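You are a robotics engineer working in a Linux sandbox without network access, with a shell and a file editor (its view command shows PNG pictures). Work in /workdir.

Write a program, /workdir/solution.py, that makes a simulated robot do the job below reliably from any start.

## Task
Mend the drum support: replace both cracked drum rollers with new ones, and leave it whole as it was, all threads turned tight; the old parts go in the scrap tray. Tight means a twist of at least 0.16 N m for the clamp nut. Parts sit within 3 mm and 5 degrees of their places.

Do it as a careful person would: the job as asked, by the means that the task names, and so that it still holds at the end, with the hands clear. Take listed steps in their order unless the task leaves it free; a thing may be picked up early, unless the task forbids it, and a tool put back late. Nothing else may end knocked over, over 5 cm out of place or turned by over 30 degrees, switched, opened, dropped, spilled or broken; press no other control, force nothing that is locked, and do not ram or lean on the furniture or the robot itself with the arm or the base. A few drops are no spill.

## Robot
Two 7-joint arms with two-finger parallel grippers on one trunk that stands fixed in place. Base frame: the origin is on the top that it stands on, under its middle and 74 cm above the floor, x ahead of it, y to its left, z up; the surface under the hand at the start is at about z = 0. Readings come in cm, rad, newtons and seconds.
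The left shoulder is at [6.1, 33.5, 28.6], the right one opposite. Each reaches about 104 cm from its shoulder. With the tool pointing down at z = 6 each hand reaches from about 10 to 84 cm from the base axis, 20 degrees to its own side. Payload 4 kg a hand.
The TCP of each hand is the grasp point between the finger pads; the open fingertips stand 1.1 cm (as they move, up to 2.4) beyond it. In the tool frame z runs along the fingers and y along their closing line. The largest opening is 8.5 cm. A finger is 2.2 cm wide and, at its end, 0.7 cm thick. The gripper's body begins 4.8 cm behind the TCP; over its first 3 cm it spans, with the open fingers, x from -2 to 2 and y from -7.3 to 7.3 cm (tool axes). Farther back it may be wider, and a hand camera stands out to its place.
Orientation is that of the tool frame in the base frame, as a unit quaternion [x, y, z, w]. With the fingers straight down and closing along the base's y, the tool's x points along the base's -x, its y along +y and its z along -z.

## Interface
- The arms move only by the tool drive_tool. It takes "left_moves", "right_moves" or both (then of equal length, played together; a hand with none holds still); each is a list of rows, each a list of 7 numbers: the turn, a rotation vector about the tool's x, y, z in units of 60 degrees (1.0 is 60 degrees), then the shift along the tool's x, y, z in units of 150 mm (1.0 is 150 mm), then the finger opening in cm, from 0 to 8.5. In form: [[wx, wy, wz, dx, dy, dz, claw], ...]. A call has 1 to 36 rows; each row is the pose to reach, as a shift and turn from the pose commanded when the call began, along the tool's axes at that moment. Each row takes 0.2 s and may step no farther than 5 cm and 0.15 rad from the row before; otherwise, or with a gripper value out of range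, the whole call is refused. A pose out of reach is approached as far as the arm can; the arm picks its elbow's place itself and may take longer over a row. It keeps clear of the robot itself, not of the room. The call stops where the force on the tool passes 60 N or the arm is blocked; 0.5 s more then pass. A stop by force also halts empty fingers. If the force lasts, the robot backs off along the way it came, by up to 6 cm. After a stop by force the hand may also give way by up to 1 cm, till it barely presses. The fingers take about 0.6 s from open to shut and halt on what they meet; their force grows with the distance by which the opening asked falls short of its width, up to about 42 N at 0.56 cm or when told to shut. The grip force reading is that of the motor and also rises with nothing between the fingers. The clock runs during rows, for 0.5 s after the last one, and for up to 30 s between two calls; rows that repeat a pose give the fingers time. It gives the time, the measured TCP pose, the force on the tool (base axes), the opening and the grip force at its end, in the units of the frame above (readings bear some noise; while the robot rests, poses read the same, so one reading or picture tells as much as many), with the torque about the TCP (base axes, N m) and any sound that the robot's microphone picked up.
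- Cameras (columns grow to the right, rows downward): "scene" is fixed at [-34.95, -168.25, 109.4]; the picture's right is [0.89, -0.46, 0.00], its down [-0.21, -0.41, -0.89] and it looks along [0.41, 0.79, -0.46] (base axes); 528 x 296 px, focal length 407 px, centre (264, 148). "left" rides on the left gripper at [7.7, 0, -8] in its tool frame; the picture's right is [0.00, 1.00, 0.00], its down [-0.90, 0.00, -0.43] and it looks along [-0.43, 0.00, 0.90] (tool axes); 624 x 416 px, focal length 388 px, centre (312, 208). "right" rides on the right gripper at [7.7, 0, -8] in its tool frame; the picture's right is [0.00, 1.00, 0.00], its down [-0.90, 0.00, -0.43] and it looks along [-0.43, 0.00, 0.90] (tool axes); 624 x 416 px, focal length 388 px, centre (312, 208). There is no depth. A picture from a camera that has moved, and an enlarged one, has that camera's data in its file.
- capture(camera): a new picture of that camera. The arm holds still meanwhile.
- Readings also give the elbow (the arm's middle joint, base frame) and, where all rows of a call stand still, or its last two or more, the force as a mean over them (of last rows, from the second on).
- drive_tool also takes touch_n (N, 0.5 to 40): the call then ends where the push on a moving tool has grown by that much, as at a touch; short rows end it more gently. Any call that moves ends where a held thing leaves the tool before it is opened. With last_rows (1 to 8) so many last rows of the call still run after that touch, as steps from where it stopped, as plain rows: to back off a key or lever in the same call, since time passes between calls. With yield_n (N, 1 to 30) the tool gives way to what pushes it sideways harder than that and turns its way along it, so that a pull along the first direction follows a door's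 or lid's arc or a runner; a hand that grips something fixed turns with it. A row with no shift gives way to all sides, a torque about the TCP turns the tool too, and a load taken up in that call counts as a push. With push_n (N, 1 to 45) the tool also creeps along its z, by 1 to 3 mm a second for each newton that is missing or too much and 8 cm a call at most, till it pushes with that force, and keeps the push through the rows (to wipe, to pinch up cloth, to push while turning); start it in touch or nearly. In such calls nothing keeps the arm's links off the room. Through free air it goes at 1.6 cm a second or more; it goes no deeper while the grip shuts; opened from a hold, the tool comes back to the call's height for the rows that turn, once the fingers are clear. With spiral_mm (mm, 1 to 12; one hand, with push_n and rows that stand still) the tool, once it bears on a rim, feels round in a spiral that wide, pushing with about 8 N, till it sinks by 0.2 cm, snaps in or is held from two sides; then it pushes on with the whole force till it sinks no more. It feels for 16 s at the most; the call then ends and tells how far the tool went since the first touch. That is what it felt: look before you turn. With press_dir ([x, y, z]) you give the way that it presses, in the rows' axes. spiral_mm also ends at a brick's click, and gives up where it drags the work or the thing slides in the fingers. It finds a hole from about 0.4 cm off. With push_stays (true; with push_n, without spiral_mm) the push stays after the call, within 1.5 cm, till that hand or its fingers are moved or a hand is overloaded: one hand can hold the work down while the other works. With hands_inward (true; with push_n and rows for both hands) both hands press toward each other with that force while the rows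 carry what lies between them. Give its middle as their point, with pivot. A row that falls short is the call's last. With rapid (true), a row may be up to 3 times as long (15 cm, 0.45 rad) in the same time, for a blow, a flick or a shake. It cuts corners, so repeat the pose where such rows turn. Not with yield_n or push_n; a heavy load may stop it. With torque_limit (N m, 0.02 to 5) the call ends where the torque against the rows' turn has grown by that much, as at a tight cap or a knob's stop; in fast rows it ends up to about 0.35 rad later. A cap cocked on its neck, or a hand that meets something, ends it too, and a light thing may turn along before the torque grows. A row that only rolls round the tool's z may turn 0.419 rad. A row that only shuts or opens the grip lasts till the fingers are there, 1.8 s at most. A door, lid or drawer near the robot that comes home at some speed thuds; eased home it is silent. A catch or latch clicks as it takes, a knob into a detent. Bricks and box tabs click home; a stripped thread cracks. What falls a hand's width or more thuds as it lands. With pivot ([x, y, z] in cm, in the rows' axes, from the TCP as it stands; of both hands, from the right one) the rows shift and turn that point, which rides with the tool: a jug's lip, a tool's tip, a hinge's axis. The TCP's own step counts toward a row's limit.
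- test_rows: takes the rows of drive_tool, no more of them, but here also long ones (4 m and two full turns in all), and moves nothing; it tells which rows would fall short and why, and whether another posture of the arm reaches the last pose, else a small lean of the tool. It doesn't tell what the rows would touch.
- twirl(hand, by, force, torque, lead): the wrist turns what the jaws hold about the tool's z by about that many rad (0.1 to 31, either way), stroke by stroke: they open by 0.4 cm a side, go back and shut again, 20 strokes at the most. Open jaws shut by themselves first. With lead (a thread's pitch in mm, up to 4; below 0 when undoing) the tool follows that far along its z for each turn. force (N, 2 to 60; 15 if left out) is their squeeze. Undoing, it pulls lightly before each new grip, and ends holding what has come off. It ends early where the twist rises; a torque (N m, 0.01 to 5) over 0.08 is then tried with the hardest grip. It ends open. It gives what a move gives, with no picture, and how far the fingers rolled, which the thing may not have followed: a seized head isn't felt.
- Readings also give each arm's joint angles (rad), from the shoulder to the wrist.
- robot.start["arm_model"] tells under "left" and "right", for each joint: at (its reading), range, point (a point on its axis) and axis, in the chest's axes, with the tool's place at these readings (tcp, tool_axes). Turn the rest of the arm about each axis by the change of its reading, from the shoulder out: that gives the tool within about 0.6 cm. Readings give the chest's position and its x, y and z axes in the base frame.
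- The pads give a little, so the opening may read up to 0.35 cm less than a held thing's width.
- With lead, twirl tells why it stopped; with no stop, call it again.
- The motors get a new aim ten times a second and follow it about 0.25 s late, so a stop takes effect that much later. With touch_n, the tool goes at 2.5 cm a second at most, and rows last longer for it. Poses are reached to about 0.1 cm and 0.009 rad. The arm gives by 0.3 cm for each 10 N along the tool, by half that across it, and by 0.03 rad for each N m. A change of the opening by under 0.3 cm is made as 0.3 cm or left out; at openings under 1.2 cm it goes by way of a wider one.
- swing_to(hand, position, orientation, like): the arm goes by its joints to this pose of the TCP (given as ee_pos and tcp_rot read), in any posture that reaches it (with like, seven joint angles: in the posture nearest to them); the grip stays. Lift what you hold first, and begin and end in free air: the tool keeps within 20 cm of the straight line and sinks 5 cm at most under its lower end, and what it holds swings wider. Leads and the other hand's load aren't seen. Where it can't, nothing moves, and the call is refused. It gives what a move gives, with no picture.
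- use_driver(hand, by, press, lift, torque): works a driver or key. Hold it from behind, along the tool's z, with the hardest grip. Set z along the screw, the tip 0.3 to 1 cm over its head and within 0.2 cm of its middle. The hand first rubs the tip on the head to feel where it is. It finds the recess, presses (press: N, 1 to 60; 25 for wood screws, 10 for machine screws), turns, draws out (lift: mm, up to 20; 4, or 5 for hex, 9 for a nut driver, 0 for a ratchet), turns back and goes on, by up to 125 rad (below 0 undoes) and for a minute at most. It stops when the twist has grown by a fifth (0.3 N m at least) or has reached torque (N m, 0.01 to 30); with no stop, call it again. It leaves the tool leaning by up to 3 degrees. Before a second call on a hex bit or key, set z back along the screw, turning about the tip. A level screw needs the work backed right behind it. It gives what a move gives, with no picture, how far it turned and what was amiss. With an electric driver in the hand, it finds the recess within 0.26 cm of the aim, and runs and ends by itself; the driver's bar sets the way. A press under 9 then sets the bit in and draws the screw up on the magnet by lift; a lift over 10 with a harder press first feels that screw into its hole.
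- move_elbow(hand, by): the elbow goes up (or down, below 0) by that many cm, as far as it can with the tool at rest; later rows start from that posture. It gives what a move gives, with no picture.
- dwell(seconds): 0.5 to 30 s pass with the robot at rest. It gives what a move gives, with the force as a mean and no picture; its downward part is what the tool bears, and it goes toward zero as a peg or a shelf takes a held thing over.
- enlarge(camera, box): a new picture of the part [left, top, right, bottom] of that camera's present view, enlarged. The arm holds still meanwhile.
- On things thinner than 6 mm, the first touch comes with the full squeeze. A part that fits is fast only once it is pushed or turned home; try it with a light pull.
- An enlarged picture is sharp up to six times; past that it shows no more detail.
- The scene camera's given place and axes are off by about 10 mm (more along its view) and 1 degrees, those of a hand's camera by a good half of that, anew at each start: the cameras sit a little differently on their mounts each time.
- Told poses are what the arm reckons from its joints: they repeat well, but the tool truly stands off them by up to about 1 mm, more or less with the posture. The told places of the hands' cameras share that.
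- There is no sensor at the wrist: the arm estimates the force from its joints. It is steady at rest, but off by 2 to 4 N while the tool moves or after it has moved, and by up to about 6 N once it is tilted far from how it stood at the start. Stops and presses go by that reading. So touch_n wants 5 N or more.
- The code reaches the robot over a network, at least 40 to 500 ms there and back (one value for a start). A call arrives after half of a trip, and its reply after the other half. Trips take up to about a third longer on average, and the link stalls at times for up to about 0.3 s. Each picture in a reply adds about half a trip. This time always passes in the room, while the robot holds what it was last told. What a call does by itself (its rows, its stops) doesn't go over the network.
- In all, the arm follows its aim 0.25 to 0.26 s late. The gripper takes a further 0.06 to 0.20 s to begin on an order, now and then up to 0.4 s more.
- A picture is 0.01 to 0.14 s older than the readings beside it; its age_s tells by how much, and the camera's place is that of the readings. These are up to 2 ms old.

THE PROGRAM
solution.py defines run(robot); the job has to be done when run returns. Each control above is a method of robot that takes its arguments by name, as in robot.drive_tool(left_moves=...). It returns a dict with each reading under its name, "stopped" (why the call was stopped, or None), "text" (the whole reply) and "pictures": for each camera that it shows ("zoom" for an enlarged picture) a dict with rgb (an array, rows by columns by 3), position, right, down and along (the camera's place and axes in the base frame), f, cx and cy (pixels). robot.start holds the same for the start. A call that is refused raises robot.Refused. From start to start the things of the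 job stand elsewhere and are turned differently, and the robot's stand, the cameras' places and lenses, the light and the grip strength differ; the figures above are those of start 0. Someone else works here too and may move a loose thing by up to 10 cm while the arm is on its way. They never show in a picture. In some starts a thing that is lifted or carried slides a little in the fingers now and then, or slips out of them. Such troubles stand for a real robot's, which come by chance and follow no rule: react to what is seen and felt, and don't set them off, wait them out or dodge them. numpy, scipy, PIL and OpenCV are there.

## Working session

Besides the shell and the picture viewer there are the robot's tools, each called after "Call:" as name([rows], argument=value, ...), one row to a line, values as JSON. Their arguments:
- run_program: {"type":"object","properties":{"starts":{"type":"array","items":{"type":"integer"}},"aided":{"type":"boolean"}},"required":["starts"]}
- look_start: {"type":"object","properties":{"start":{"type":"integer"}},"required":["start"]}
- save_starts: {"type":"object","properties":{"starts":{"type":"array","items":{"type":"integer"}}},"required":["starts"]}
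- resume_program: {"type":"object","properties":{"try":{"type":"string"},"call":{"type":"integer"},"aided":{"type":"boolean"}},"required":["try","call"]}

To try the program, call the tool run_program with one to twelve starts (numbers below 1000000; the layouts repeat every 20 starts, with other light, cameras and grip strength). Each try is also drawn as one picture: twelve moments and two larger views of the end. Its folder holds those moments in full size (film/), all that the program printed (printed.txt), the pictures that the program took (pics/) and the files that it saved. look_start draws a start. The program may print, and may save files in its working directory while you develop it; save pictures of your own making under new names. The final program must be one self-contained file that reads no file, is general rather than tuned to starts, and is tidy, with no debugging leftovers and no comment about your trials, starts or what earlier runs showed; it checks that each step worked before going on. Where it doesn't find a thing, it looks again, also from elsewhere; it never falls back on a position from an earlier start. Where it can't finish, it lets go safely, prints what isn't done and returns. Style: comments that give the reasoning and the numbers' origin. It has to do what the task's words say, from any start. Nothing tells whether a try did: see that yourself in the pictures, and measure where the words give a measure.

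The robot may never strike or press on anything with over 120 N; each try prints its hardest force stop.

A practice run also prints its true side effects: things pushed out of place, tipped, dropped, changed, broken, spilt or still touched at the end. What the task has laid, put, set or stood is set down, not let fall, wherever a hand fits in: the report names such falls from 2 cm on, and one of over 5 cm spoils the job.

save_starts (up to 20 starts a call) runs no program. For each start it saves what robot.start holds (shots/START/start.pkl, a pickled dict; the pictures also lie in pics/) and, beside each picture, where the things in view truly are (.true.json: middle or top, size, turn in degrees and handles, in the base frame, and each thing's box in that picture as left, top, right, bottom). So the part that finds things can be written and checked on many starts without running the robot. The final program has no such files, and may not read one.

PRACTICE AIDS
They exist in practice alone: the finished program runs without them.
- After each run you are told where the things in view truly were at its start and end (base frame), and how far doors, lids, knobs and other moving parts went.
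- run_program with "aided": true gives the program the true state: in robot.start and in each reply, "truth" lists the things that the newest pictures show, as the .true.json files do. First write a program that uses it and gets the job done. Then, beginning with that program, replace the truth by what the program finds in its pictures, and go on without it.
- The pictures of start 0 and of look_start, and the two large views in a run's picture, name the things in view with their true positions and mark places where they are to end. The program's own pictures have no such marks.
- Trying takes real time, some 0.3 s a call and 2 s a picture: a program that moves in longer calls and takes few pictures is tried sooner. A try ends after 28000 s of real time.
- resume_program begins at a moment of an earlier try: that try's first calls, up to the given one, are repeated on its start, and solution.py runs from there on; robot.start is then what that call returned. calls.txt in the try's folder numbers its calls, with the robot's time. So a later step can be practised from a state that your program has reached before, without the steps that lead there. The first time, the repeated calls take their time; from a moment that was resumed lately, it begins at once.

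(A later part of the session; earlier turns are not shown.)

```bash
cd /workdir && ls && cat mk.sh mkx.sh && wc -l src/*.py && cat src/a_head.py
```

```text
__pycache__
a.txt
b.txt
cal0.pkl
exp6.pkl
exp7.pkl
lg.sh
lib0.py
lib1.py
lst.py
main.py
mk.sh
mkx.sh
mont.py
obs0.pkl
off.py
pics
runs
scan.py
shots
showlog.py
solution.py
src
src_012
start0
sv.py
t1.py
t10.py
t11.py
t12.py
t13.py
t14.py
t2.py
t3.py
t4.py
t5.py
t6.py
t7.py
t8.py
t9.py
tile.py
v
x1.py
x2.py
#!/bin/sh
cd /workdir; cat src/[a-e]_*.py > main.py
if [ "$1" = final ]; then cp main.py solution.py; else cat main.py src/z_dev.py > solution.py; fi
python -m py_compile solution.py && wc -l main.py
#!/bin/sh
# experiment build: main + state restore + given experiment (defines run) + tracing
cd /workdir; cat src/[a-e]_*.py > main.py; cat main.py src/y_state.py $1 src/z_dev.py > solution.py; python -m py_compile solution.py
  139 src/a_head.py
  231 src/b_see.py
  147 src/c_arm.py
  138 src/d_room.py
  602 src/e_job.py
   30 src/y_state.py
   68 src/z_dev.py
 1355 total
"""Replace both rollers of the drum support.

Each axle carries, from the top: clamp nut, tie bar, spacer, roller, thrust washer.  The nuts,
the bar and the spacers are laid on bare spots of the table, the cracked rollers go into the
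scrap tray, and the stack is built up again on the new rollers.  The washers stay where they are.

Lengths are in cm and angles in degrees.  Heights count from the table.  The support's own frame
has u along the bar (to the robot's left) and n across it (away from the robot).  Only the shapes
of the parts and of the hand are built in; every place comes from the pictures and from touch.
"""
import itertools
from contextlib import suppress
from dataclasses import dataclass, replace

import cv2
import numpy as np
from scipy import ndimage
from scipy.optimize import least_squares
from scipy.spatial.transform import Rotation

UP = np.array([0.0, 0.0, 1.0])
CIRCLE = np.array([(np.cos(a), np.sin(a), 0.0) for a in np.arange(64) * np.pi / 32])

# The support's dimensions.
AXLE_U = (-10.0, 10.0)
TIP_Z = 11.05           # top of the M8 studs
PITCH = 1.25            # mm, M8
THREAD_START = 9.9      # a loose nut's foot rests here, 6.4 turns above the bar
PLATE_Z = 2.3
PLATE = [(-15, -4.5), (15, -4.5), (15, 4.5), (4, 9.4), (-4, 9.4), (-15, 4.5)]
BATTENS = [[(s * 11.5, -7.1), (s * 15, -7.1), (s * 15, 7.1), (s * 11.5, 7.1)] for s in (-1, 1)]
PULLEY_N, PULLEY_RADIUS, PULLEY_Z = 6.2, 2.2, 6.0
BAR_LENGTH = 23.2
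TRAY_SIZE = (19.0, 13.0, 3.0)
TRAY_FLOOR = 0.4
LEAFLET_SLOPE, LEAFLET_Z = 2.0, 26.5    # it leans back behind the support

# The robot's dimensions.
CAMERA_AT = np.array([7.7, 0.0, -8.05])
CAMERA_AXES = np.array([[0, 1, 0], [-0.9027, 0, -0.4302], [-0.4302, 0, 0.9027]]).T
FOCAL, PICTURE = 388.0, np.array([624.0, 416.0])
WRIST = 31.0            # from the wrist's centre to the TCP
REACH = (27.6, 72.4)    # shoulder to wrist, a little short of the folded and the stretched arm

TRAVEL_Z = 15.0         # a held part hangs 2.8 below the TCP at most, so it clears the studs
SURVEY_Z = 34.0         # the fingers clear the leaflet
TOUCH = 6.0             # N; the force reading wanders by up to 4 N while the arm moves
TIGHT = 0.3             # N m; about twice the 0.16 asked for, as the reading is rough
CLEAR = 0.7             # edges of a part score 0.8 or more, wood grain 0.3
BAR_OFFSET = 3.0        # gripped this far off its middle, one hole lies right under the camera


@dataclass(frozen=True)
class Kind:
    """The shape and looks of a part, and how it is gripped."""
    name: str
    radius: float       # half of the width between the fingers
    height: float
    seat: float         # height of its foot on the axle
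    grip: float         # TCP above its foot: the fingertips then end just above the foot
    opening: float      # of the fingers on the way to it
    side: str           # the colour of its side
    bands: tuple        # (inner radius, outer radius, colour, present) as seen from above
    rims: tuple         # its sharp circles: (radius, depth below its top, whether all of it shows)


NUT = Kind("clamp nut", 1.28, 1.6, 9.1, 2.7, 4.6, "black",
           ((0.6, 1.15, "black", True), (1.8, 2.3, "black", False)),
           ((0.425, 0, True), (1.25, 0, True), (1.25, 1.6, False)))
SPACER = Kind("spacer", 1.1, 1.4, 6.8, 2.65, 4.4, "pale",
              ((0.7, 1.05, "pale", True), (1.7, 2.2, "pale", False)),
              ((0.65, 0, True), (1.1, 0, True), (1.1, 1.4, False)))
ROLLER_RIMS = ((0.66, 0, True), (1.2, 0, True), (1.95, 0.3, True))
NEW_ROLLER = Kind("new roller", 2.87, 3.0, 3.8, 2.8, 8.5, "black",
                  ((0.8, 1.7, "blue", True), (2.2, 2.7, "black", True)), ROLLER_RIMS)
OLD_ROLLER = Kind("cracked roller", 2.87, 3.0, 3.8, 2.8, 8.5, "brown",
                  ((0.8, 1.7, "amber", True), (2.2, 2.7, "amber", False)), ROLLER_RIMS)
BAR = Kind("tie bar", 1.3, 0.9, 8.2, 2.55, 4.6, "orange", (), ((0.5, 0, True),))
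# A stud with its nut on: the flat tip, where it leaves the nut, and the nut's top.
STUD_RIMS = ((0.32, 0, True), (0.4, 0.35, False), (1.25, 0.35, True))


class Trouble(Exception):
    """A step did not work out."""


class Slipped(Trouble):
    """The part is not between the fingers any more."""


def norm(vector):
    return float(np.linalg.norm(vector))


def level_vector(heading):
    return np.array([np.cos(np.radians(heading)), np.sin(np.radians(heading)), 0.0])


def heading_of(vector):
    return float(np.degrees(np.arctan2(vector[1], vector[0])))


def at_height(point, z):
    return np.array([point[0], point[1], z], float)


def nearest_turn(angle, wish, period=360.0):
    """The angle, give or take whole periods, that lies nearest to the wish."""
    return wish + (angle - wish + period / 2) % period - period / 2


def tool_axes(yaw, lean=0.0):
    """Fingers down; the camera looks along the heading `yaw`, and `lean` raises it."""
    return Rotation.from_euler("ZY", [yaw, 180 + lean], degrees=True).as_matrix()


def level_grid(centre, span, step):
    """Points on a level square about the centre."""
    ticks = np.arange(-round(span / step), round(span / step) + 1) * step
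    x, y = np.meshgrid(ticks, ticks, indexing="ij")
    return np.stack([x, y, np.zeros_like(x)], -1) + centre


def hand_boxes(opening):
    """The hand as boxes (low corner, high corner) in the tool's frame; the fingers come first."""
    half = opening / 2
    tip = np.interp(opening, [2.6, 4.5, 5.8, 8.5], [2.4, 2.2, 1.97, 1.1])
    side = max(half + 3.2, 6.3)
    return np.array([
        [(-1.1, half, tip - 4), (1.1, half + 1.1, tip)],
        [(-1.1, -half - 1.1, tip - 4), (1.1, -half, tip)],
        [(-1.8, half, -9.5), (1.8, side, tip - 3.8)],           # linkages
        [(-1.8, -side, -9.5), (1.8, -half, tip - 3.8)],
        [(-2, -4, -10), (2, 4, -4.8)],                          # palm
        [(-5.7, -1.7, -12.5), (10.3, 1.7, -8)],                 # camera and its mount
        [(3, -4.7, -17), (8, 4.7, -14)],                        # housing at the wrist
        [(-3.8, -3.8, -WRIST), (3.8, 3.8, -10)]])
```

```bash
cd /workdir && cat src/b_see.py
```

```text
# ------------------------------------------------------------------------------------------ seeing

class View:
    """A picture from a hand's camera.  It follows that arm's calibration as that improves."""

    def __init__(self, arm, picture):
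        self.arm = arm
        self.tcp = arm.told_position
        # The camera's axes are told with more digits than the tool's.
        told = np.stack([picture["right"], picture["down"], picture["along"]], 1)
        self.tool = told @ CAMERA_AXES.T
        self.focal, self.centre = picture["f"], np.array([picture["cx"], picture["cy"]])
        self.rgb = cv2.GaussianBlur(np.asarray(picture["rgb"], np.float32), (0, 0), 0.8)
        self.fingers = hand_boxes(arm.width)[:4]
        self.load = arm.load_boxes()
        self.masks = self.classify()

    def classify(self):
        """Colour masks.  Log ratios don't depend on the light's strength, and comparing with
        the table's wood takes out the camera's colour cast."""
        red, green, blue = np.moveaxis(np.log(self.rgb + 4), -1, 0)
        tone = np.stack([red - green, green - blue, (red + green + blue) / 3], -1)
        woody = np.all((tone > (0.0, 0.2, 4.2)) & (tone < (0.42, 0.62, 6)), -1)
        if woody.mean() > 0.25 and self.focal < 1.2 * FOCAL:
            # Paper in warm light can pass for pale wood, so the warmer pixels count.
            woody &= red - blue > np.percentile((red - blue)[woody], 85) - 0.25
            self.arm.wood = np.median(tone[woody], 0)
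        redder, yellower, lighter = np.moveaxis(tone - self.arm.wood, -1, 0)
        warmer = redder + yellower
        # Glare adds white, which leaves this hue alone: 0.08 the tray, 0.32 the bar, 0.52 old hubs.
        hue = (self.rgb[..., 1] - self.rgb[..., 2]) / np.maximum(np.ptp(self.rgb, axis=-1), 1)
        return {
            "wood": (abs(redder) < 0.17) & (abs(yellower) < 0.2) & (warmer > -0.22)
            & (lighter > -0.8),
            "pale": (warmer < -0.22) & (warmer > -1.0) & (lighter > -0.3),
            "black": (warmer < -0.1) & (lighter < -0.6) | (lighter < -1.8),
            "brown": (warmer > -0.15) & (lighter < -0.5),
            "blue": blue - red > 0.45,
            "amber": (redder > 0.08) & (warmer > 0.3) & (hue > 0.36),
            "orange": (redder > 0.2) & (hue > 0.18) & (hue < 0.44) & (lighter > -1.8),
            "red": (redder > 0.35) & (hue < 0.18)}

    def local(self, points):
        return (points - self.tcp + self.arm.table * UP) @ self.tool

    def eye(self):
        return self.tcp - self.arm.table * UP + self.tool @ (CAMERA_AT + self.arm.mount[:3])

    def pixels(self, points, mount=None):
        mount = self.arm.mount if mount is None else mount
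        rays = camera_rays(self.local(points), mount)
        return rays[..., :2] / np.maximum(rays[..., 2:], 0.1) * self.focal + self.centre

    def sample(self, image, points):
        pixels = (self.pixels(points) - 0.5).astype(np.float32)
        rows = pixels.reshape(-1, pixels.shape[-2], 2)
        values = cv2.remap(image, rows, None, cv2.INTER_LINEAR, borderMode=cv2.BORDER_REPLICATE)
        return values.reshape(*points.shape[:-1], *image.shape[2:])

    def shows(self, points, past_load=True):
        """Which points lie in the picture and aren't behind a finger or the held part."""
        pixels = self.pixels(points)
        seen = np.all((pixels > 1) & (pixels < np.array(self.rgb.shape[1::-1]) - 1), -1)
        eye = CAMERA_AT + self.arm.mount[:3]
        rays = self.local(points) - eye + 1e-9
        for low, high in [*self.fingers, *(self.load if past_load else [])]:
            a, b = (low - 0.15 - eye) / rays, (high + 0.15 - eye) / rays
            seen &= np.minimum(a, b).max(-1) > np.minimum(np.maximum(a, b).min(-1), 1)
        return seen

    def colour(self, name, points):
        return self.sample(self.masks[name].astype(np.float32), points) > 0.5


def camera_rays(local, mount):
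    """From the tool's frame to the camera's; `mount` is the shift and turn of its mounting."""
    return (local - CAMERA_AT - mount[:3]) @ CAMERA_AXES @ Rotation.from_rotvec(mount[3:]).as_matrix()


def find_round(view, kind, around, span):
    """Where the colours of a round part show, standing at the height of `around`; best first."""
    step = 0.15
    middle = (kind.height - 0.7) * UP       # its sides and hollows show too, below its top
    margin = kind.bands[-1][1] + step
    grid = level_grid(around + middle, span + margin, step)
    seen = view.shows(grid).astype(np.float32)
    radii = np.linalg.norm(level_grid(np.zeros(3), margin, step), axis=-1)
    score = np.ones(seen.shape)
    for inner, outer, colour, present in kind.bands:
        band = ((radii >= inner) & (radii <= outer)).astype(np.float32)
        band /= band.sum()
        agrees = (view.colour(colour, grid) == present) * seen
        # Up to a quarter of a band may be hidden at no cost.
        score *= cv2.filter2D(agrees, -1, band) / np.maximum(cv2.filter2D(seen, -1, band), 0.75)
    score = ndimage.gaussian_filter(score, 1.0)
    peaks = (score > 0.55) & (score == ndimage.maximum_filter(score, int(3 * kind.radius / step)))
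    peaks &= np.linalg.norm((grid - around)[..., :2], axis=-1) < span
    return list(grid[peaks][np.argsort(-score[peaks])] - middle)


def fit_rims(view, top, rims, span=0.75):
    """Shift a set of level circles till they lie on the picture's edges.

    Returns the middle of the top and how clear the edges are.  The contrast is averaged over
    sectors and its root is taken, so an edge that goes all round beats a strong piece of one."""
    outward = CIRCLE.reshape(-1, 4, 3)
    toward_eye = at_height(view.eye() - top, 0) / norm(view.eye() - top)
    points, normals = [], []
    for radius, depth, whole in rims:
        circle = outward * radius - depth * UP
        usable = view.shows(top + circle, past_load=False).all(-1)
        if not whole:       # of a foot, only the side toward the camera shows
            usable &= (outward @ toward_eye).min(-1) > 0.1
        points.append(circle[usable])
        normals.append(outward[usable])
    points, normals = np.concatenate(points), np.concatenate(normals)
    if len(points) < 8:
        return top, 0.0
    image = np.sqrt(view.rgb)
    for reach, step, gap in ((span, 0.05, 0.06), (0.07, 0.007, 0.03)):
        centres = level_grid(top, reach, step).reshape(-1, 1, 3)
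        inside, outside = (view.sample(image, centres + (points + side * normals).reshape(-1, 3))
                           for side in (-gap, gap))
        contrast = (inside - outside).reshape(len(centres), -1, 4, 3).mean(2)
        score = np.sqrt(np.sqrt((contrast ** 2).mean(-1))).mean(-1)
        top = centres[score.argmax(), 0]
    return top, float(score.max())


def fit_outline(views, kind, guess):
    """Match a round part's outline in several views, standing or lying on its side.

    Returns a score, the part's middle, and the tilt and heading of its axis.  The score is the
    share of the colours' variance about the outline that lies between its inside and outside."""
    length = min(kind.height, 2.3)      # a roller's tyre is narrower than its hub
    poses = [(0, 0), *((90, heading) for heading in range(0, 180, 10))]
    centres = guess + 0.15 * (np.indices((7, 7, 9)).reshape(3, -1).T - (3, 3, 5))
    scales = np.array([0.7, 0.88, 1.12, 1.4])[:, None, None]
    scores, clarities = np.zeros((len(poses), len(centres))), []
    for view in views:
        own = view.masks[kind.side] | view.masks[kind.bands[0][2]]
        warmth = view.rgb[..., 0] - view.rgb[..., 2]
        image = np.stack([view.rgb.mean(-1), 3 * warmth, 120 * own], -1).astype(np.float32)
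        ways = Rotation.align_vectors([view.eye() - guess], [UP])[0].apply(CIRCLE[::2])
        for score, (tilt, heading) in zip(scores, poses):
            # In each direction, the outline is the nearest of the lines that touch the cylinder.
            along = np.minimum(abs(ways @ (level_vector(heading) if tilt else UP)), 1)
            touching = 0.97 * kind.radius * np.sqrt(1 - along ** 2) + length / 2 * along
            outline = ways * (touching / np.maximum(ways @ ways.T, 1e-3)).min(1)[:, None]
            values = view.sample(image, centres[:, None, None] + scales * outline)
            step = (values[:, :2].mean((1, 2)) - values[:, 2:].mean((1, 2))) / 2
            score += (step ** 2).sum(-1) / (values.var((1, 2)).sum(-1) + 1) / len(views)
        clarities.append(fit_rims(view, guess + kind.height / 2 * UP, kind.rims, 0.6)[1])
    # An old tyre is as brown as the table, but the rims of a standing part tell too.
    scores[0] += max(0, np.median(clarities) - 0.25 - scores[0].max())
    pose, centre = np.unravel_index(scores.argmax(), scores.shape)
    return float(scores.max()), centres[centre], *poses[pose]


def find_slab(views, colour, size, around, span):
    """Match a block of one colour that lies at the height of `around`.

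    Returns its middle, the heading of its length and the share of it that shows the colour.
    Only within the true outline do both the foot's plane and the top's plane show that colour."""
    step = 0.25
    length, width, height = size
    grid = level_grid(around, span + length / 2, step)
    votes = np.zeros(grid.shape[:2], np.float32)
    for view in views:
        top = grid + height * UP
        matches = view.colour(colour, grid) & view.colour(colour, top)
        votes += (view.shows(grid) & view.shows(top)) * np.where(matches, 1, -1)
    votes = np.sign(votes)
    patch = level_grid(np.zeros(3), np.hypot(length, width) / 2, step)
    best = (-np.inf, around, 0.0)
    for heading in np.arange(0, 180, 2.0):
        block = ((abs(patch @ level_vector(heading)) < length / 2)
                 & (abs(patch @ level_vector(heading + 90)) < width / 2)).astype(np.float32)
        score = cv2.filter2D(votes, -1, block / block.sum(), borderType=cv2.BORDER_CONSTANT)
        if score.max() > best[0]:
            best = (score.max(), grid.reshape(-1, 3)[score.argmax()], heading)
    return best[1], best[2], float(best[0])


def find_marks(view, kind, around, span):
    """Points on the rays to what may be a round part's middle, or to the ends of the bar."""
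    if kind is not BAR:
        tipped = replace(kind, bands=((0, 0.45 * kind.radius, kind.side, True),
                                      (1.45 * kind.radius, 1.8 * kind.radius, kind.side, False)))
        flat = find_round(view, kind, around, span)
        others = [a for a in find_round(view, tipped, around, span)
                  if all(norm(a - b) > kind.radius for b in flat)]
        return [at + (kind.height - 0.7) * UP for at in flat + others]
    grid = level_grid(around, span + BAR_LENGTH / 2, 0.2)
    labels, _ = ndimage.label(view.colour(kind.side, grid) & view.shows(grid))
    marks = []
    for label in np.flatnonzero(np.bincount(labels.ravel())[1:] > 300) + 1:     # a fifth of the bar
        points = grid[labels == label]
        along = points @ np.linalg.eigh(np.cov(points.T))[1][:, -1]
        marks += [points[along < along.min() + 0.8].mean(0), points[along > along.max() - 0.8].mean(0)]
    return marks


def cross_rays(views, kind, around, span):
    """Where the rays to those marks cross, at any height; the best supported places first."""
    rays = np.array([(view.eye(), mark) for view in views
                     for mark in find_marks(view, kind, around, span)]).reshape(-1, 2, 3)
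    eyes, slopes = rays[:, 0], rays[:, 1] - rays[:, 0]
    crossings = []
    for z in np.arange(0.25, TIP_Z + 2, 0.25):
        points = eyes + slopes * ((z - eyes[:, 2]) / slopes[:, 2])[:, None]
        near = np.exp(-((points[:, None] - points) ** 2).sum(-1) / 0.8 ** 2)
        crossings += zip(near.sum(1), near @ points / near.sum(1)[:, None])
    places = []
    for votes, point in sorted(crossings, key=lambda crossing: -crossing[0]):
        if votes > 1.6 and all(norm((point - place)[:2]) > 2 for place in places):
            places.append(point)
    return places


def find_studs(view):
    """The support shows as two black nuts one axle distance apart with the orange bar between."""
    nuts = find_round(view, NUT, at_height(view.tcp, NUT.seat), 45)
    for a, b in itertools.combinations(nuts, 2):
        between = a + np.linspace(0.15, 0.85, 30)[:, None] * (b - a)
        if (abs(norm(b - a) - (AXLE_U[1] - AXLE_U[0])) < 1.5
                and view.colour("orange", between).mean() > 0.7):
            return at_height(a, TIP_Z), at_height(b, TIP_Z)
    return None
```

```bash
cd /workdir && cat src/c_arm.py src/d_room.py
```

```text
# ------------------------------------------------------------------------------------------ moving

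class Arm:
    """One arm with its camera.  Yaw is kept unwrapped, since the last joint has end stops."""

    def __init__(self, robot, side):
        self.robot, self.side = robot, side
        self.sign = 1 if side == "left" else -1
        self.shoulder = np.array([6.1, self.sign * 33.5, 28.6])
        self.mount = np.zeros(6)        # error of the camera's told place and axes
        self.table = 0.0                # the table's height as this arm reckons it
        self.studs = None               # the studs' tips as this arm reckons them
        self.wood = np.array([0.2, 0.42, 5.0])      # tone of the table, till a picture tells it
        self.part, self.hold = None, None           # what it holds; its middle in the tool's frame
        self.level = 0.0                            # the lean at which the held part is level
        self.opening, self.lean = 8.5, 0.0
        self.reply = robot.start
        self.adopt_pose()

    @property
    def told_position(self):
        return np.array(self.reply[self.side + "_ee_pos"], float)

    @property
    def position(self):
        return self.told_position - self.table * UP

    @property
    def axes(self):
        return Rotation.from_quat(self.reply[self.side + "_tcp_rot"]).as_matrix()

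    @property
    def width(self):
        return self.reply[self.side + "_width"]

    def yaw_at(self, point, turn):
        """The yaw with the last joint `turn` away from one end stop; 10 to 330 is its range."""
        return heading_of(point - self.shoulder) + self.sign * turn

    def adopt_pose(self):
        """Take the measured pose as the commanded one, as the robot does after a stop."""
        self.aim, self.aim_axes = self.position, self.axes
        roll = np.degrees(self.reply[self.side + "_joint angles"][6])
        self.yaw = nearest_turn(heading_of(self.axes[:, 1]) - 90, self.yaw_at(self.aim, 170 - roll))

    def strain(self, tcp, yaw=0.0, lean=0.0):
        """0 in mid reach and 1 at its ends, on the way between this pose and the travel height."""
        wrists = [at_height(tcp, z) - WRIST * tool_axes(yaw, lean)[:, 2]
                  for z in (tcp[2], max(tcp[2], TRAVEL_Z))]
        return max(abs(2 * norm(w - self.shoulder) - sum(REACH)) for w in wrists) / np.ptp(REACH)

    def load_boxes(self):
        if self.part is None:
            return []
        kind = self.part.kind
        half = np.array([BAR_LENGTH / 2 if kind is BAR else kind.radius, kind.radius, kind.height / 2])
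        return [(self.hold - half, self.hold + half)]

    def look(self, at=None, radius=0.0):
        """A picture; with `at`, enlarged (four times at most) to this radius about that point."""
        if at is not None:
            ray = camera_rays((at - self.position) @ self.axes, self.mount)
            half = PICTURE / 2 * np.clip(FOCAL * radius / ray[2] / (PICTURE[1] / 2), 0.25, 1)
            middle = np.clip(PICTURE / 2 + FOCAL * ray[:2] / ray[2], half, PICTURE - half)
            box = [int(round(edge)) for edge in (*(middle - half), *(middle + half))]
            if half[1] < 0.4 * PICTURE[1]:
                return View(self, self.robot.enlarge(camera=self.side, box=box)["pictures"]["zoom"])
        return View(self, self.robot.capture(camera=self.side)["pictures"][self.side])

    def drive(self, target, yaw=None, lean=None, step=4.0, rest=0, **options):
        """A straight move.  Returns why it was stopped, or None."""
        yaw, lean = self.yaw if yaw is None else yaw, self.lean if lean is None else lean
        start, angles = self.aim, np.array([self.yaw, self.lean])
        turn = np.array([yaw, lean]) - angles
        askew = Rotation.from_matrix(self.aim_axes @ tool_axes(*angles).T).as_rotvec()
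        # A row may turn by 0.15 rad (8.6 degrees).
        count = 1 + int(max(norm(target - start) / step, (norm(turn) + np.degrees(norm(askew))) / 8))
        poses = [(start + t * (target - start),
                  Rotation.from_rotvec((1 - t) * askew).as_matrix() @ tool_axes(*(angles + t * turn)))
                 for t in [*np.arange(1, count + 1) / count, *[1.0] * rest]]
        most = 20 if norm(turn) > 160 else 36       # rows in a call, which turns under half a turn
        stopped = None
        while poses and not stopped:
            batch, poses = poses[:most], poses[most:]
            rows = [[*Rotation.from_matrix(self.aim_axes.T @ axes).as_rotvec() / np.radians(60),
                     *self.aim_axes.T @ (point - self.aim) / 15, self.opening] for point, axes in batch]
            self.reply = self.robot.drive_tool(
                **{self.side + "_moves": np.array(rows).tolist()}, **options)
            self.aim, self.aim_axes = batch[-1]
            stopped = self.reply["stopped"]
        self.yaw, self.lean = yaw, lean
        if stopped or "push_n" in options or not self.arrived():
            self.adopt_pose()
        # The pads give by up to 0.35; a narrower reading means that the part is gone.
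        if self.part and self.width < 2 * self.part.kind.radius - 0.6:
            name, self.part = self.part.kind.name, None
            raise Slipped(f"the {name} slipped out of the fingers")
        return stopped

    def arrived(self):
        """Whether the tool stands where it was sent, give or take the joints' friction."""
        askew = Rotation.from_matrix(self.axes @ self.aim_axes.T).magnitude()
        return norm(self.position - self.aim) < 0.25 and askew < 0.02

    def go(self, target, yaw=None, lean=None):
        """A move through free air, checked.  Falling short isn't told as a stop."""
        yaw, lean = self.yaw if yaw is None else yaw, self.lean if lean is None else lean
        for _ in range(3):
            stopped = self.drive(target, yaw, lean)
            if not stopped and norm(self.position - target) < 0.25 and abs(self.yaw - yaw) < 1.5:
                return
        raise Trouble(f"the {self.side} hand did not get to {np.round(target, 1)}")

    def rise(self):
        """Straight up to the travel height; gently at first, as a part may be on its axle."""
        if self.aim[2] < TRAVEL_Z - 0.3:
            self.drive(at_height(self.aim, TRAVEL_Z), step=1.0)

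    def feel(self, target):
        """Move slowly toward the target.  Returns whether something was met on the way.
        The force reading wanders, so a touch counts only when it comes again at the same place."""
        yaw, last = self.yaw, None
        for _ in range(8):
            if not self.drive(target, yaw, step=0.35, touch_n=TOUCH):
                return False
            if last is not None and abs(self.position[2] - last) < 0.12:
                break
            last = self.position[2]
        return True

    def set_fingers(self, opening):
        self.opening = min(opening, 8.5)
        self.drive(self.aim, rest=2)

    def release(self):
        """Open just enough to be clear of the part."""
        self.part = None
        self.set_fingers(self.width + 1.4)

    def twirl(self, **options):
        """Returns why the turning stopped, or an empty text."""
        self.reply = self.robot.twirl(hand=self.side, **options)
        self.opening = min(self.width, 8.5)
        self.adopt_pose()
        return self.reply["stopped"] or ""


# --------------------------------------------------------------------------------------- the table

@dataclass(eq=False)
class Part:
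    kind: Kind
    axle: int           # where it belongs: 0 right, 1 left, None for the bar
    at: np.ndarray      # middle of its foot, were it level
    fitted: bool        # whether it is on the support
    heading: float = 0.0    # of the bar's length, or of the axis of a part that lies on its side
    tilt: float = 0.0       # how far it is tipped that way

    @property
    def flat(self):
        """Whether it lies flat on the table."""
        return not self.tilt and self.at[2] < 1


def disc(middle, radius):
    points = level_grid(middle, radius, 0.4)
    return points[np.linalg.norm(points - middle, axis=-1) <= radius + 0.1]


def block(middle, heading, length, width, rim=None):
    """Points on a level rectangle; with `rim`, only on a border of that width."""
    along, across = np.meshgrid(np.linspace(-0.5, 0.5, int(length / 0.4) + 1) * length,
                                np.linspace(-0.5, 0.5, int(width / 0.4) + 1) * width)
    keep = np.minimum(length / 2 - abs(along), width / 2 - abs(across)) <= (rim or width)
    return (middle + along[keep][:, None] * level_vector(heading)
            + across[keep][:, None] * level_vector(heading + 90))


class Table:
    """What stands on the table, mapped in the support's frame."""
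    STEP = 0.5

    def __init__(self, studs):
        self.origin = at_height(np.mean(studs, 0), 0)
        self.n = level_vector(nearest_turn(heading_of(studs[1] - studs[0]) + 90,
                                           heading_of(self.origin), 180))
        self.u = np.cross(UP, self.n)
        self.us, self.ns = np.meshgrid(np.arange(-60, 70, self.STEP),
                                       np.arange(-45, 40, self.STEP), indexing="ij")
        self.cells = self.point(self.us[..., None], self.ns[..., None])
        self.bare = np.zeros(self.us.shape, bool)
        self.leaflet = np.zeros(self.us.shape)      # its height over each cell
        self.tray, self.tray_heading = None, 0.0
        self.parts = []

    def point(self, u, n, z=0.0):
        return self.origin + u * self.u + n * self.n + z * UP

    def place(self, point):
        return (point - self.origin) @ self.u, (point - self.origin) @ self.n

    def cell(self, point):
        u, n = self.place(point)
        index = np.round([(u - self.us[0, 0]) / self.STEP, (n - self.ns[0, 0]) / self.STEP])
        return tuple(np.clip(index.astype(int).T, 0, np.array(self.us.shape) - 1).T)

    def within(self, polygon):
        corners = np.array(self.cell(np.array([self.point(*corner) for corner in polygon])))
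        mask = np.zeros(self.us.shape, np.uint8)
        return cv2.fillConvexPoly(mask, corners[::-1].T.astype(np.int32), 1) > 0

    def in_tray(self, point):
        return all(abs((point - self.tray) @ level_vector(self.tray_heading + turn)) < size / 2 - 1.5
                   for turn, size in zip((0, 90), TRAY_SIZE))

    def twin_at(self, part, point):
        """Whether the other part of this kind is known to be at that point."""
        return any(norm((point - other.at)[:2]) < 1.6 * part.kind.radius for other in self.parts
                   if other.kind is part.kind and other is not part)

    def floor(self, point):
        """The height of what a part would lie on here."""
        if self.within(PLATE)[self.cell(point)]:
            return PLATE_Z
        return TRAY_FLOOR if self.in_tray(point) else 0.0

    def map_out(self, views):
        """A cell is bare if any view shows wood there.  Behind the support, a large patch that
        is never wood and mostly paper is the leaflet, which rises from its front edge."""
        wood, pale = (np.any([v.shows(self.cells) & v.colour(name, self.cells) for v in views], 0)
                      for name in ("wood", "pale"))
        support = np.any([self.within(outline) for outline in (PLATE, *BATTENS)], 0)
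        self.bare = ndimage.binary_closing(wood & ~support)
        paper = ndimage.binary_opening(pale & ~wood & (self.ns > 11), iterations=2)
        labels, count = ndimage.label(paper)
        self.leaflet[:] = 0
        for label in range(1, count + 1):
            outline = np.argwhere(labels == label)[:, ::-1].astype(np.int32)
            if len(outline) * self.STEP ** 2 > 40:
                hull = cv2.fillConvexPoly(np.zeros(paper.shape, np.uint8), cv2.convexHull(outline), 1)
                slope = hull * (np.cumsum(hull, 1) + 1) * self.STEP * LEAFLET_SLOPE
                self.leaflet = np.maximum(self.leaflet, np.minimum(slope, LEAFLET_Z))

    def obstacles(self, but=None):
        """Points on the tops of everything that a hand could meet."""
        raised = self.leaflet > 0
        things = [self.cells[raised] + self.leaflet[raised][:, None] * UP,
                  self.cells[self.within(PLATE)] + PLATE_Z * UP,
                  *(self.cells[self.within(batten)] + (PLATE_Z - 0.3) * UP for batten in BATTENS),
                  disc(self.point(0, PULLEY_N, PULLEY_Z), PULLEY_RADIUS),
                  *(disc(self.point(u, 0, z), 0.6) for u in AXLE_U for z in np.arange(3, 11.5)),
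                  block(at_height(self.tray, TRAY_SIZE[2]), self.tray_heading, *TRAY_SIZE[:2], rim=0.45),
                  *(disc(np.array([6.1, y, z]), 5.0)[::3]       # the arms' own columns
                    for y in (-33.5, 33.5) for z in np.arange(2, 44, 3))]
        for part in self.parts:
            if part is not but:
                top = part.at + part.kind.height * UP
                things.append(block(top, part.heading, BAR_LENGTH, 2 * BAR.radius)
                              if part.kind is BAR else disc(top, part.kind.radius))
        return np.concatenate(things)

    def free_spot(self, part, wish, usable):
        """The bare spot in front of the support that is nearest to the wish and passes `usable`."""
        free = self.bare.copy()
        free[self.cell(self.obstacles(but=part))] = False
        room = ndimage.distance_transform_edt(np.pad(free, 1))[1:-1, 1:-1] * self.STEP
        if part.kind is BAR:        # it is laid down parallel to u
            room = ndimage.minimum_filter1d(room, int(BAR_LENGTH / self.STEP), 0)
        # Room for the open fingers, and to spare if the table has it.
        for spare in (4.5, 2.5):
            spots = self.cells[(room > part.kind.opening / 2 + spare) & (self.ns < 0)][::3]
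            for spot in spots[np.argsort(np.linalg.norm(spots - wish, axis=1))]:
                if usable(spot):
                    return spot
        raise Trouble(f"there is no free spot for the {part.kind.name}")


def clearance(points, tcp, yaw, lean, opening):
    """How near the hand in this pose comes to any of the points."""
    local = ((points - tcp) @ tool_axes(yaw, lean))[:, None]
    low, high = hand_boxes(opening).transpose(1, 0, 2)
    outside = np.maximum(np.maximum(low - local, local - high), 0)
    return float(np.sqrt((outside ** 2).sum(-1).min(initial=100.0)))
```

```bash
cd /workdir && sed -n 1,330p src/e_job.py
```

```text
# ----------------------------------------------------------------------------------------- the job

ASIDE, SCRAP, FIT = "aside", "scrap", "fit"
MOST_LEAN = 32          # the camera, lowered that far, is still 1 cm above the TCP
# Views of a stud for the calibration: height, turn, shift ahead and shift sideways.  The turns
# tell the camera's place from the stud's, and the heights and shifts its tilt from its place.
NEAR_VIEWS = ((22, 40, 0, 0), (15, 40, 0, 0), (15, 130, 0, 0), (15, 220, 0, 0), (15, 305, 0, 0),
              (20, 130, 0, 6), (20, 130, 0, -6), (20, 40, 5, 0), (17, 40, -4, 0))
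FAR_VIEWS = ((15, 40, 0, 0), (15, 130, 0, 0), (15, 40, -5, 0))


def grip_point(kind, foot, yaw, lean=0.0):
    """Where the TCP goes to hold a part that has its foot here."""
    axes = tool_axes(yaw, lean)
    return (foot + kind.height / 2 * UP - (kind.grip - kind.height / 2) * axes[:, 2]
            + (BAR_OFFSET if kind is BAR else 0) * axes[:, 0])


def level_lean(part, yaw, lean):
    """The lean that brings the part level, if it is gripped in this pose.  Either face may be up."""
    return nearest_turn(lean - part.tilt * round(np.cos(np.radians(yaw - part.heading))), 0, 180)


def hole_offset(kind, yaw):
    """From a part's middle to its hole; of the bar's two, to the one under the camera."""
    return (AXLE_U[0] if kind is BAR else 0) * level_vector(yaw)


class Job:
    def __init__(self, robot):
        self.robot = robot
        self.arms = [Arm(robot, "right"), Arm(robot, "left")]
        self.working = None     # the arm that is over the table; the other one is parked
        self.table = None

    # ---- getting about

    def park(self, arm):
        """Up beside its own shoulder: clear of the work and of the other arm."""
        spot = np.array([29.0, arm.sign * 49.6, 38.0])
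        self.route(arm, spot, arm.yaw_at(spot, 40), 0.0)

    def travel(self, arm, target, yaw, lean=0.0):
        """Bring this arm to the target, or to the travel height above it."""
        if self.working not in (arm, None):
            self.park(self.working)
        self.working = arm
        self.route(arm, at_height(target, max(target[2], TRAVEL_Z)), yaw, lean)

    def route(self, arm, target, yaw, lean):
        """Low places near the leaflet are entered and left from the front, without turning."""
        def front_of(point):
            n = self.table.place(point)[1] if self.table else 0
            return point - n * self.table.n if n > 7 and point[2] < SURVEY_Z - 1 else None

        arm.rise()
        if norm(target - arm.aim) > 4 or abs(yaw - arm.yaw) > 20:
            if front_of(arm.aim) is not None:
                arm.go(front_of(arm.aim))
            if front_of(target) is not None:
                arm.go(front_of(target), yaw, lean)
        arm.go(target, yaw, lean)

    def look_round(self, point, turns=(25, 80, 135, 190, 245, 300), back=0.0):
        """Views all round from high above the point, by the arm that reaches it best.
        With `back`, the hand stands off by that much and looks at the point from all sides."""
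        arm = min(self.arms, key=lambda arm: arm.strain(at_height(point, SURVEY_Z)))
        arm.opening = 8.5
        for turn in turns:
            spot = at_height(point - back * level_vector(arm.yaw_at(point, turn)), SURVEY_Z)
            spot[0] = max(spot[0], 28.0)        # clear of the arms' columns
            while arm.strain(spot) > 0.95:
                spot = spot + at_height(arm.shoulder - spot, 0) * 0.05
            with suppress(Trouble):             # a view from as far as the arm got serves too
                self.travel(arm, spot, arm.yaw_at(spot, turn))
            yield arm.look()

    # ---- finding things

    def find_support(self):
        """Roughly, as the cameras aren't calibrated yet.  The hands stay above the leaflet."""
        def views():
            yield from first
            for spot in ((35, -12), (35, 12), (55, -20), (55, 20)):
                yield from self.look_round(np.array([*spot, 0.0]), (25, 115, 205, 295))

        first = [View(arm, self.robot.start["pictures"][arm.side]) for arm in self.arms]
        for arm in self.arms:
            arm.go(at_height(arm.aim, max(arm.aim[2], SURVEY_Z)))
            self.park(arm)
        studs = next(filter(None, map(find_studs, views())), None)
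        if studs is None:
            raise Trouble("the support is not to be seen")
        self.table = Table(studs)

    def calibrate(self, arm):
        """Fit the camera's mounting and the studs' places to views of the studs' tips.

        Each arm keeps its own figures, so its own errors cancel when it goes to what it saw."""
        rough = np.array([self.table.point(u, 0, TIP_Z) for u in AXLE_U])
        arm.studs, sightings = rough, []

        def misses(x):
            tips = [at_height(xy, TIP_Z) for xy in x[6:].reshape(2, 2)]
            return np.array([(view.pixels(tips[axle], x[:6]) - pixel) * scale
                             for view, axle, pixel, scale in sightings])

        def solve():
            # A sighting is good to 0.3 mm; the mounting is off by about 7 mm and 0.01 rad.
            start = np.r_[np.zeros(6), rough[:, :2].ravel()]
            spread = np.r_[[0.7] * 3, [0.01] * 3, [3.0] * 4]
            x = least_squares(lambda x: np.r_[misses(x).ravel() / 0.03, (x - start) / spread],
                              start, loss="soft_l1", f_scale=2.0, x_scale=spread).x
            arm.mount = x[:6]
            arm.studs = np.array([at_height(xy, TIP_Z) for xy in x[6:].reshape(2, 2)])
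            return np.linalg.norm(misses(x), axis=1)

        near = int(np.argmin([arm.strain(stud) for stud in rough]))
        for axle, poses in ((near, NEAR_VIEWS), (1 - near, FAR_VIEWS)):
            for z, turn, ahead, sideways in poses:
                stud = arm.studs[axle]
                yaw = arm.yaw_at(stud, turn)
                tcp = at_height(stud, z) + ahead * level_vector(yaw) + sideways * level_vector(yaw + 90)
                if arm.strain(tcp) > 1:
                    continue
                self.travel(arm, tcp, yaw)
                view = arm.look(stud, 4.5)
                for nut in find_round(view, NUT, at_height(stud, NUT.seat), 3.0)[:1]:
                    tip, _ = fit_rims(view, at_height(nut, TIP_Z), STUD_RIMS, 1.0)
                    sightings.append((view, axle, view.pixels(tip), norm(tip - view.eye()) / view.focal))
                    solve()
        if len(sightings) < 5 or (solve() < 0.1).sum() < 5:
            raise Trouble(f"the {arm.side} camera could not be calibrated")

        # A touch of the shut fingers on the tip ties the arm's heights to the support's.
        stud, fingertip = arm.studs[near], hand_boxes(0)[0, 1, 2]
        arm.opening = 0.0
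        self.travel(arm, at_height(stud, TRAVEL_Z + 1.5), arm.yaw_at(stud, 40))
        if not arm.feel(stud + (fingertip - 2) * UP):
            raise Trouble("the stud is not where it was seen")
        arm.table = arm.position[2] - TIP_Z - fingertip
        arm.aim = arm.aim - arm.table * UP
        arm.rise()
        arm.set_fingers(8.5)
        solve()

    def survey(self):
        """Calibrate both hands, map the table, and find the tray and the new rollers."""
        views = []
        for arm, u in zip(self.arms, (-18, 22)):
            views += self.look_round(self.table.point(u, -3))
            self.calibrate(arm)
            self.table = Table(arm.studs)
        table = self.table
        further = [(0, -18), (40, 0), (0, 8), (-35, -10), (30, -22)]
        while True:
            table.map_out(views)
            table.tray, table.tray_heading, share = find_slab(views, "red", TRAY_SIZE, table.origin, 55)
            rollers = self.new_rollers(views)
            if share > 0.7 and len(rollers) == 2:
                break
            if not further:
                raise Trouble("the scrap tray or a new roller is not to be seen")
            views += self.look_round(table.point(*further.pop(0)))

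        table.parts = [Part(kind, axle, table.point(u, 0, kind.seat), True)
                       for kind in (NUT, SPACER, OLD_ROLLER) for axle, u in enumerate(AXLE_U)]
        table.parts.append(Part(BAR, None, table.point(0, 0, BAR.seat), True, heading_of(table.u)))
        table.parts += [Part(NEW_ROLLER, axle, at, False)
                        for axle, at in enumerate(sorted(rollers, key=table.place))]

    def new_rollers(self, views):
        """The two blue hubs that most views agree on.  Those printed on the leaflet lie above
        the table, so no two views put them at the same place."""
        seen = [at for view in views for at in find_round(view, NEW_ROLLER, at_height(view.tcp, 0), 50)]
        rollers = []
        while seen and len(rollers) < 2:
            group = max(([b for b in seen if norm(a - b) < 1.5] for a in seen), key=len)
            middle = np.median(group, 0)
            if len(group) > 1 and self.table.leaflet[self.table.cell(middle)] < 5:
                rollers.append(middle)
            seen = [at for at in seen if norm(at - middle) > 4]
        return rollers

    def sight(self, view, part, span):
        """Look in this view for a part that lies loose.  Notes where it is, if it shows."""
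        kind, around = part.kind, part.at
        if kind is BAR:
            size = (BAR_LENGTH, 2 * BAR.radius, BAR.height)
            middle, heading, share = find_slab([view], "orange", size, around, span)
            if share < 0.6:
                return False
            holes = [fit_rims(view, middle + u * level_vector(heading) + BAR.height * UP, BAR.rims)[0]
                     for u in AXLE_U]
            if abs(norm(holes[1] - holes[0]) - np.ptp(AXLE_U)) < 0.3:
                middle, heading = np.mean(holes, 0) - BAR.height * UP, heading_of(holes[1] - holes[0])
            part.at, part.heading = middle, heading
            return True
        for at in sorted(find_round(view, kind, around, span), key=lambda at: norm(at - around)):
            if not self.table.twin_at(part, at):
                top, clarity = fit_rims(view, at + kind.height * UP, kind.rims)
                if clarity > CLEAR:
                    part.at = top - kind.height * UP
                    return True
        return False

    def make_out(self, part, point):
        """Look at the point from all sides.  Returns the middle, tilt and heading of the part,
        if it shows near there in whatever pose, or else None."""
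        kind, table = part.kind, self.table
        views = list(self.look_round(point, back=10))
        places = [place for place in cross_rays(views, kind, at_height(point, 3), 25)
                  if table.leaflet[table.cell(place)] < 5]
        if kind is BAR:
            for a, b in itertools.combinations(places, 2):
                if abs(norm(b - a) - BAR_LENGTH) < 1.5:
                    dip = np.degrees(np.arcsin((a - b)[2] / norm(a - b)))
                    return (a + b) / 2, dip if abs(dip) > 4 else 0.0, heading_of(b - a)
            return None
        places = [place for place in places if not table.twin_at(part, place)][:6]
        fits = [fit_outline([view for view in views if view.shows(place[None])[0]] or views, kind, place)
                for place in places]
        best = max(fits, key=lambda fit: fit[0], default=(0,))
        return best[1:] if best[0] > 0.38 else None      # parts score 0.43 to 0.8, look-alikes 0.3

    def search(self, part):
        """Find a part that is not where it was: round that place, then all over the table.
        It may lie on its side, on top of something, or back on its axle."""
        kind, table = part.kind, self.table
        others = [table.point(u, n) for u, n in ((0, -18), (-27, -12), (27, -12), (0, 3), (32, 10), (-30, 10))]
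        for point in (part.at, *others):
            pose = self.make_out(part, point)
            if pose and norm((pose[0] - point)[:2]) > 8:    # seen from one side only, so far
                pose = self.make_out(part, pose[0])
            if pose:
                break
        else:
            raise Trouble(f"the {kind.name} is not to be seen")
        middle, part.tilt, part.heading = pose
        part.at = middle - kind.height / 2 * UP
        seat = self.seat(self.working, part)
        part.fitted = not part.tilt and norm((part.at - seat)[:2]) < 0.7
        # Heights are seen to 0.4 only, so a part that is near a known surface lies on that.
        rest = seat[2] if part.fitted else table.floor(middle)
        rest += kind.radius - kind.height / 2 if part.tilt == 90 else 0
        if abs(part.at[2] - rest) < 0.6:
            part.at = at_height(part.at, rest)

    # ---- choosing how to hold a part

    def seat(self, arm, part):
        """Where the part's foot belongs on the support."""
        studs = arm.studs if part.kind is BAR else arm.studs[[part.axle]]
        return at_height(studs.mean(0), part.kind.seat)

    def grips(self, arm, part, foot, heading, leans=(0,), opening=None):
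        """The hand's poses that hold the part at this place, as (cost, TCP, yaw, lean).

        The cost grows as the arm nears the end of its reach and the hand nears other things."""
        kind = part.kind
        points = self.table.obstacles(but=part)
        apart = np.linalg.norm((points - foot)[:, :2], axis=1)
        points = points[(points[:, 2] > foot[2] + 0.2) & (apart > kind.radius) & (apart < 22)]
        if kind is BAR or part.tilt:
            yaws = [nearest_turn(heading + end, arm.yaw_at(foot, 170)) for end in (0, 180)]
        else:
            yaws = [arm.yaw_at(foot, turn) for turn in range(25, 320, 10)]
        for lean, yaw in itertools.product(leans, yaws):
            tcp = grip_point(kind, foot, yaw, lean)
            strain = arm.strain(tcp, yaw, lean)
            turn = arm.sign * (yaw - arm.yaw_at(foot, 0))
            if strain <= 1 and 10 <= turn <= 330:
                gap = clearance(points, tcp, yaw, lean, opening or kind.opening)
                crowding = 6 * max(0, 1.0 - gap) + 0.2 * max(0, 2.5 - gap)
                askew = abs(level_lean(part, yaw, lean)) / 40
                yield strain + crowding + askew + abs(turn - 45) / 2000, tcp, yaw, lean

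    def destination(self, arm, part, goal):
        return self.seat(arm, part) if goal == FIT else self.table.tray

    def goal_strain(self, arm, part, goal):
        if goal == ASIDE:
            return 0.0
        spare = 0.2 if goal == SCRAP else 0.0       # for the two ends of the tray
        return arm.strain(self.destination(arm, part, goal) + part.kind.grip * UP) + spare

    def foot_of(self, arm, part):
        return at_height(self.seat(arm, part), part.at[2]) if part.fitted else part.at

    def plan_pick(self, part, goal):
        """The best arm and pose.  One that can't go on to the goal costs a second handling."""
        # Leaning gets round obstacles and reaches farther, but only a roller is tall enough.
        leans = (0,)
        if part.tilt or part.kind.height > 2 and not part.fitted:
            leans = range(-MOST_LEAN, MOST_LEAN + 1, 8)
        options = []
        for arm in self.arms:
            heading = heading_of(arm.studs[1] - arm.studs[0]) if part.fitted else part.heading
            onward = self.goal_strain(arm, part, goal)
            for cost, tcp, yaw, lean in self.grips(arm, part, self.foot_of(arm, part), heading, leans):
                direct = onward <= 1 and level_lean(part, yaw, lean) == 0
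                options.append((cost + (onward if direct else 2.5), arm, tcp, yaw, lean))
        if not options:
            raise Trouble(f"neither hand reaches the {part.kind.name}")
        return min(options, key=lambda option: option[0])[1:]

    def best_pose(self, arm, foot, heading=0.0, opening=None):
        """The yaw and the lean for putting the held part here, as level as the hand can."""
        lean = float(np.clip(arm.level, -MOST_LEAN, MOST_LEAN))
        options = list(self.grips(arm, arm.part, foot, heading, (lean,), opening))
        if not options:
            raise Trouble(f"the {arm.side} hand does not reach {np.round(foot, 1)}")
        return min(options, key=lambda option: option[0])[2:]

    # ---- handling

    def approach(self, part, goal):
        """Bring a hand over the part.  Returns the arm and the TCP for the grip, or None if the
        part turns out to lie elsewhere."""
        arm, tcp, yaw, lean = self.plan_pick(part, goal)
        if part.flat:
            before = part.at
            if part.kind is BAR:    # seen from its side, both of its holes show
                sides = (nearest_turn(part.heading + side, arm.yaw_at(before, 170)) for side in (90, -90))
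                self.travel(arm, before, min(sides, key=lambda side: abs(side - yaw)))
            else:
                self.travel(arm, tcp, yaw, lean)
            if not self.sight(arm.look(), part, 13):
                self.search(part)
            if norm(part.at - before) > 1.5 or not part.flat:
```

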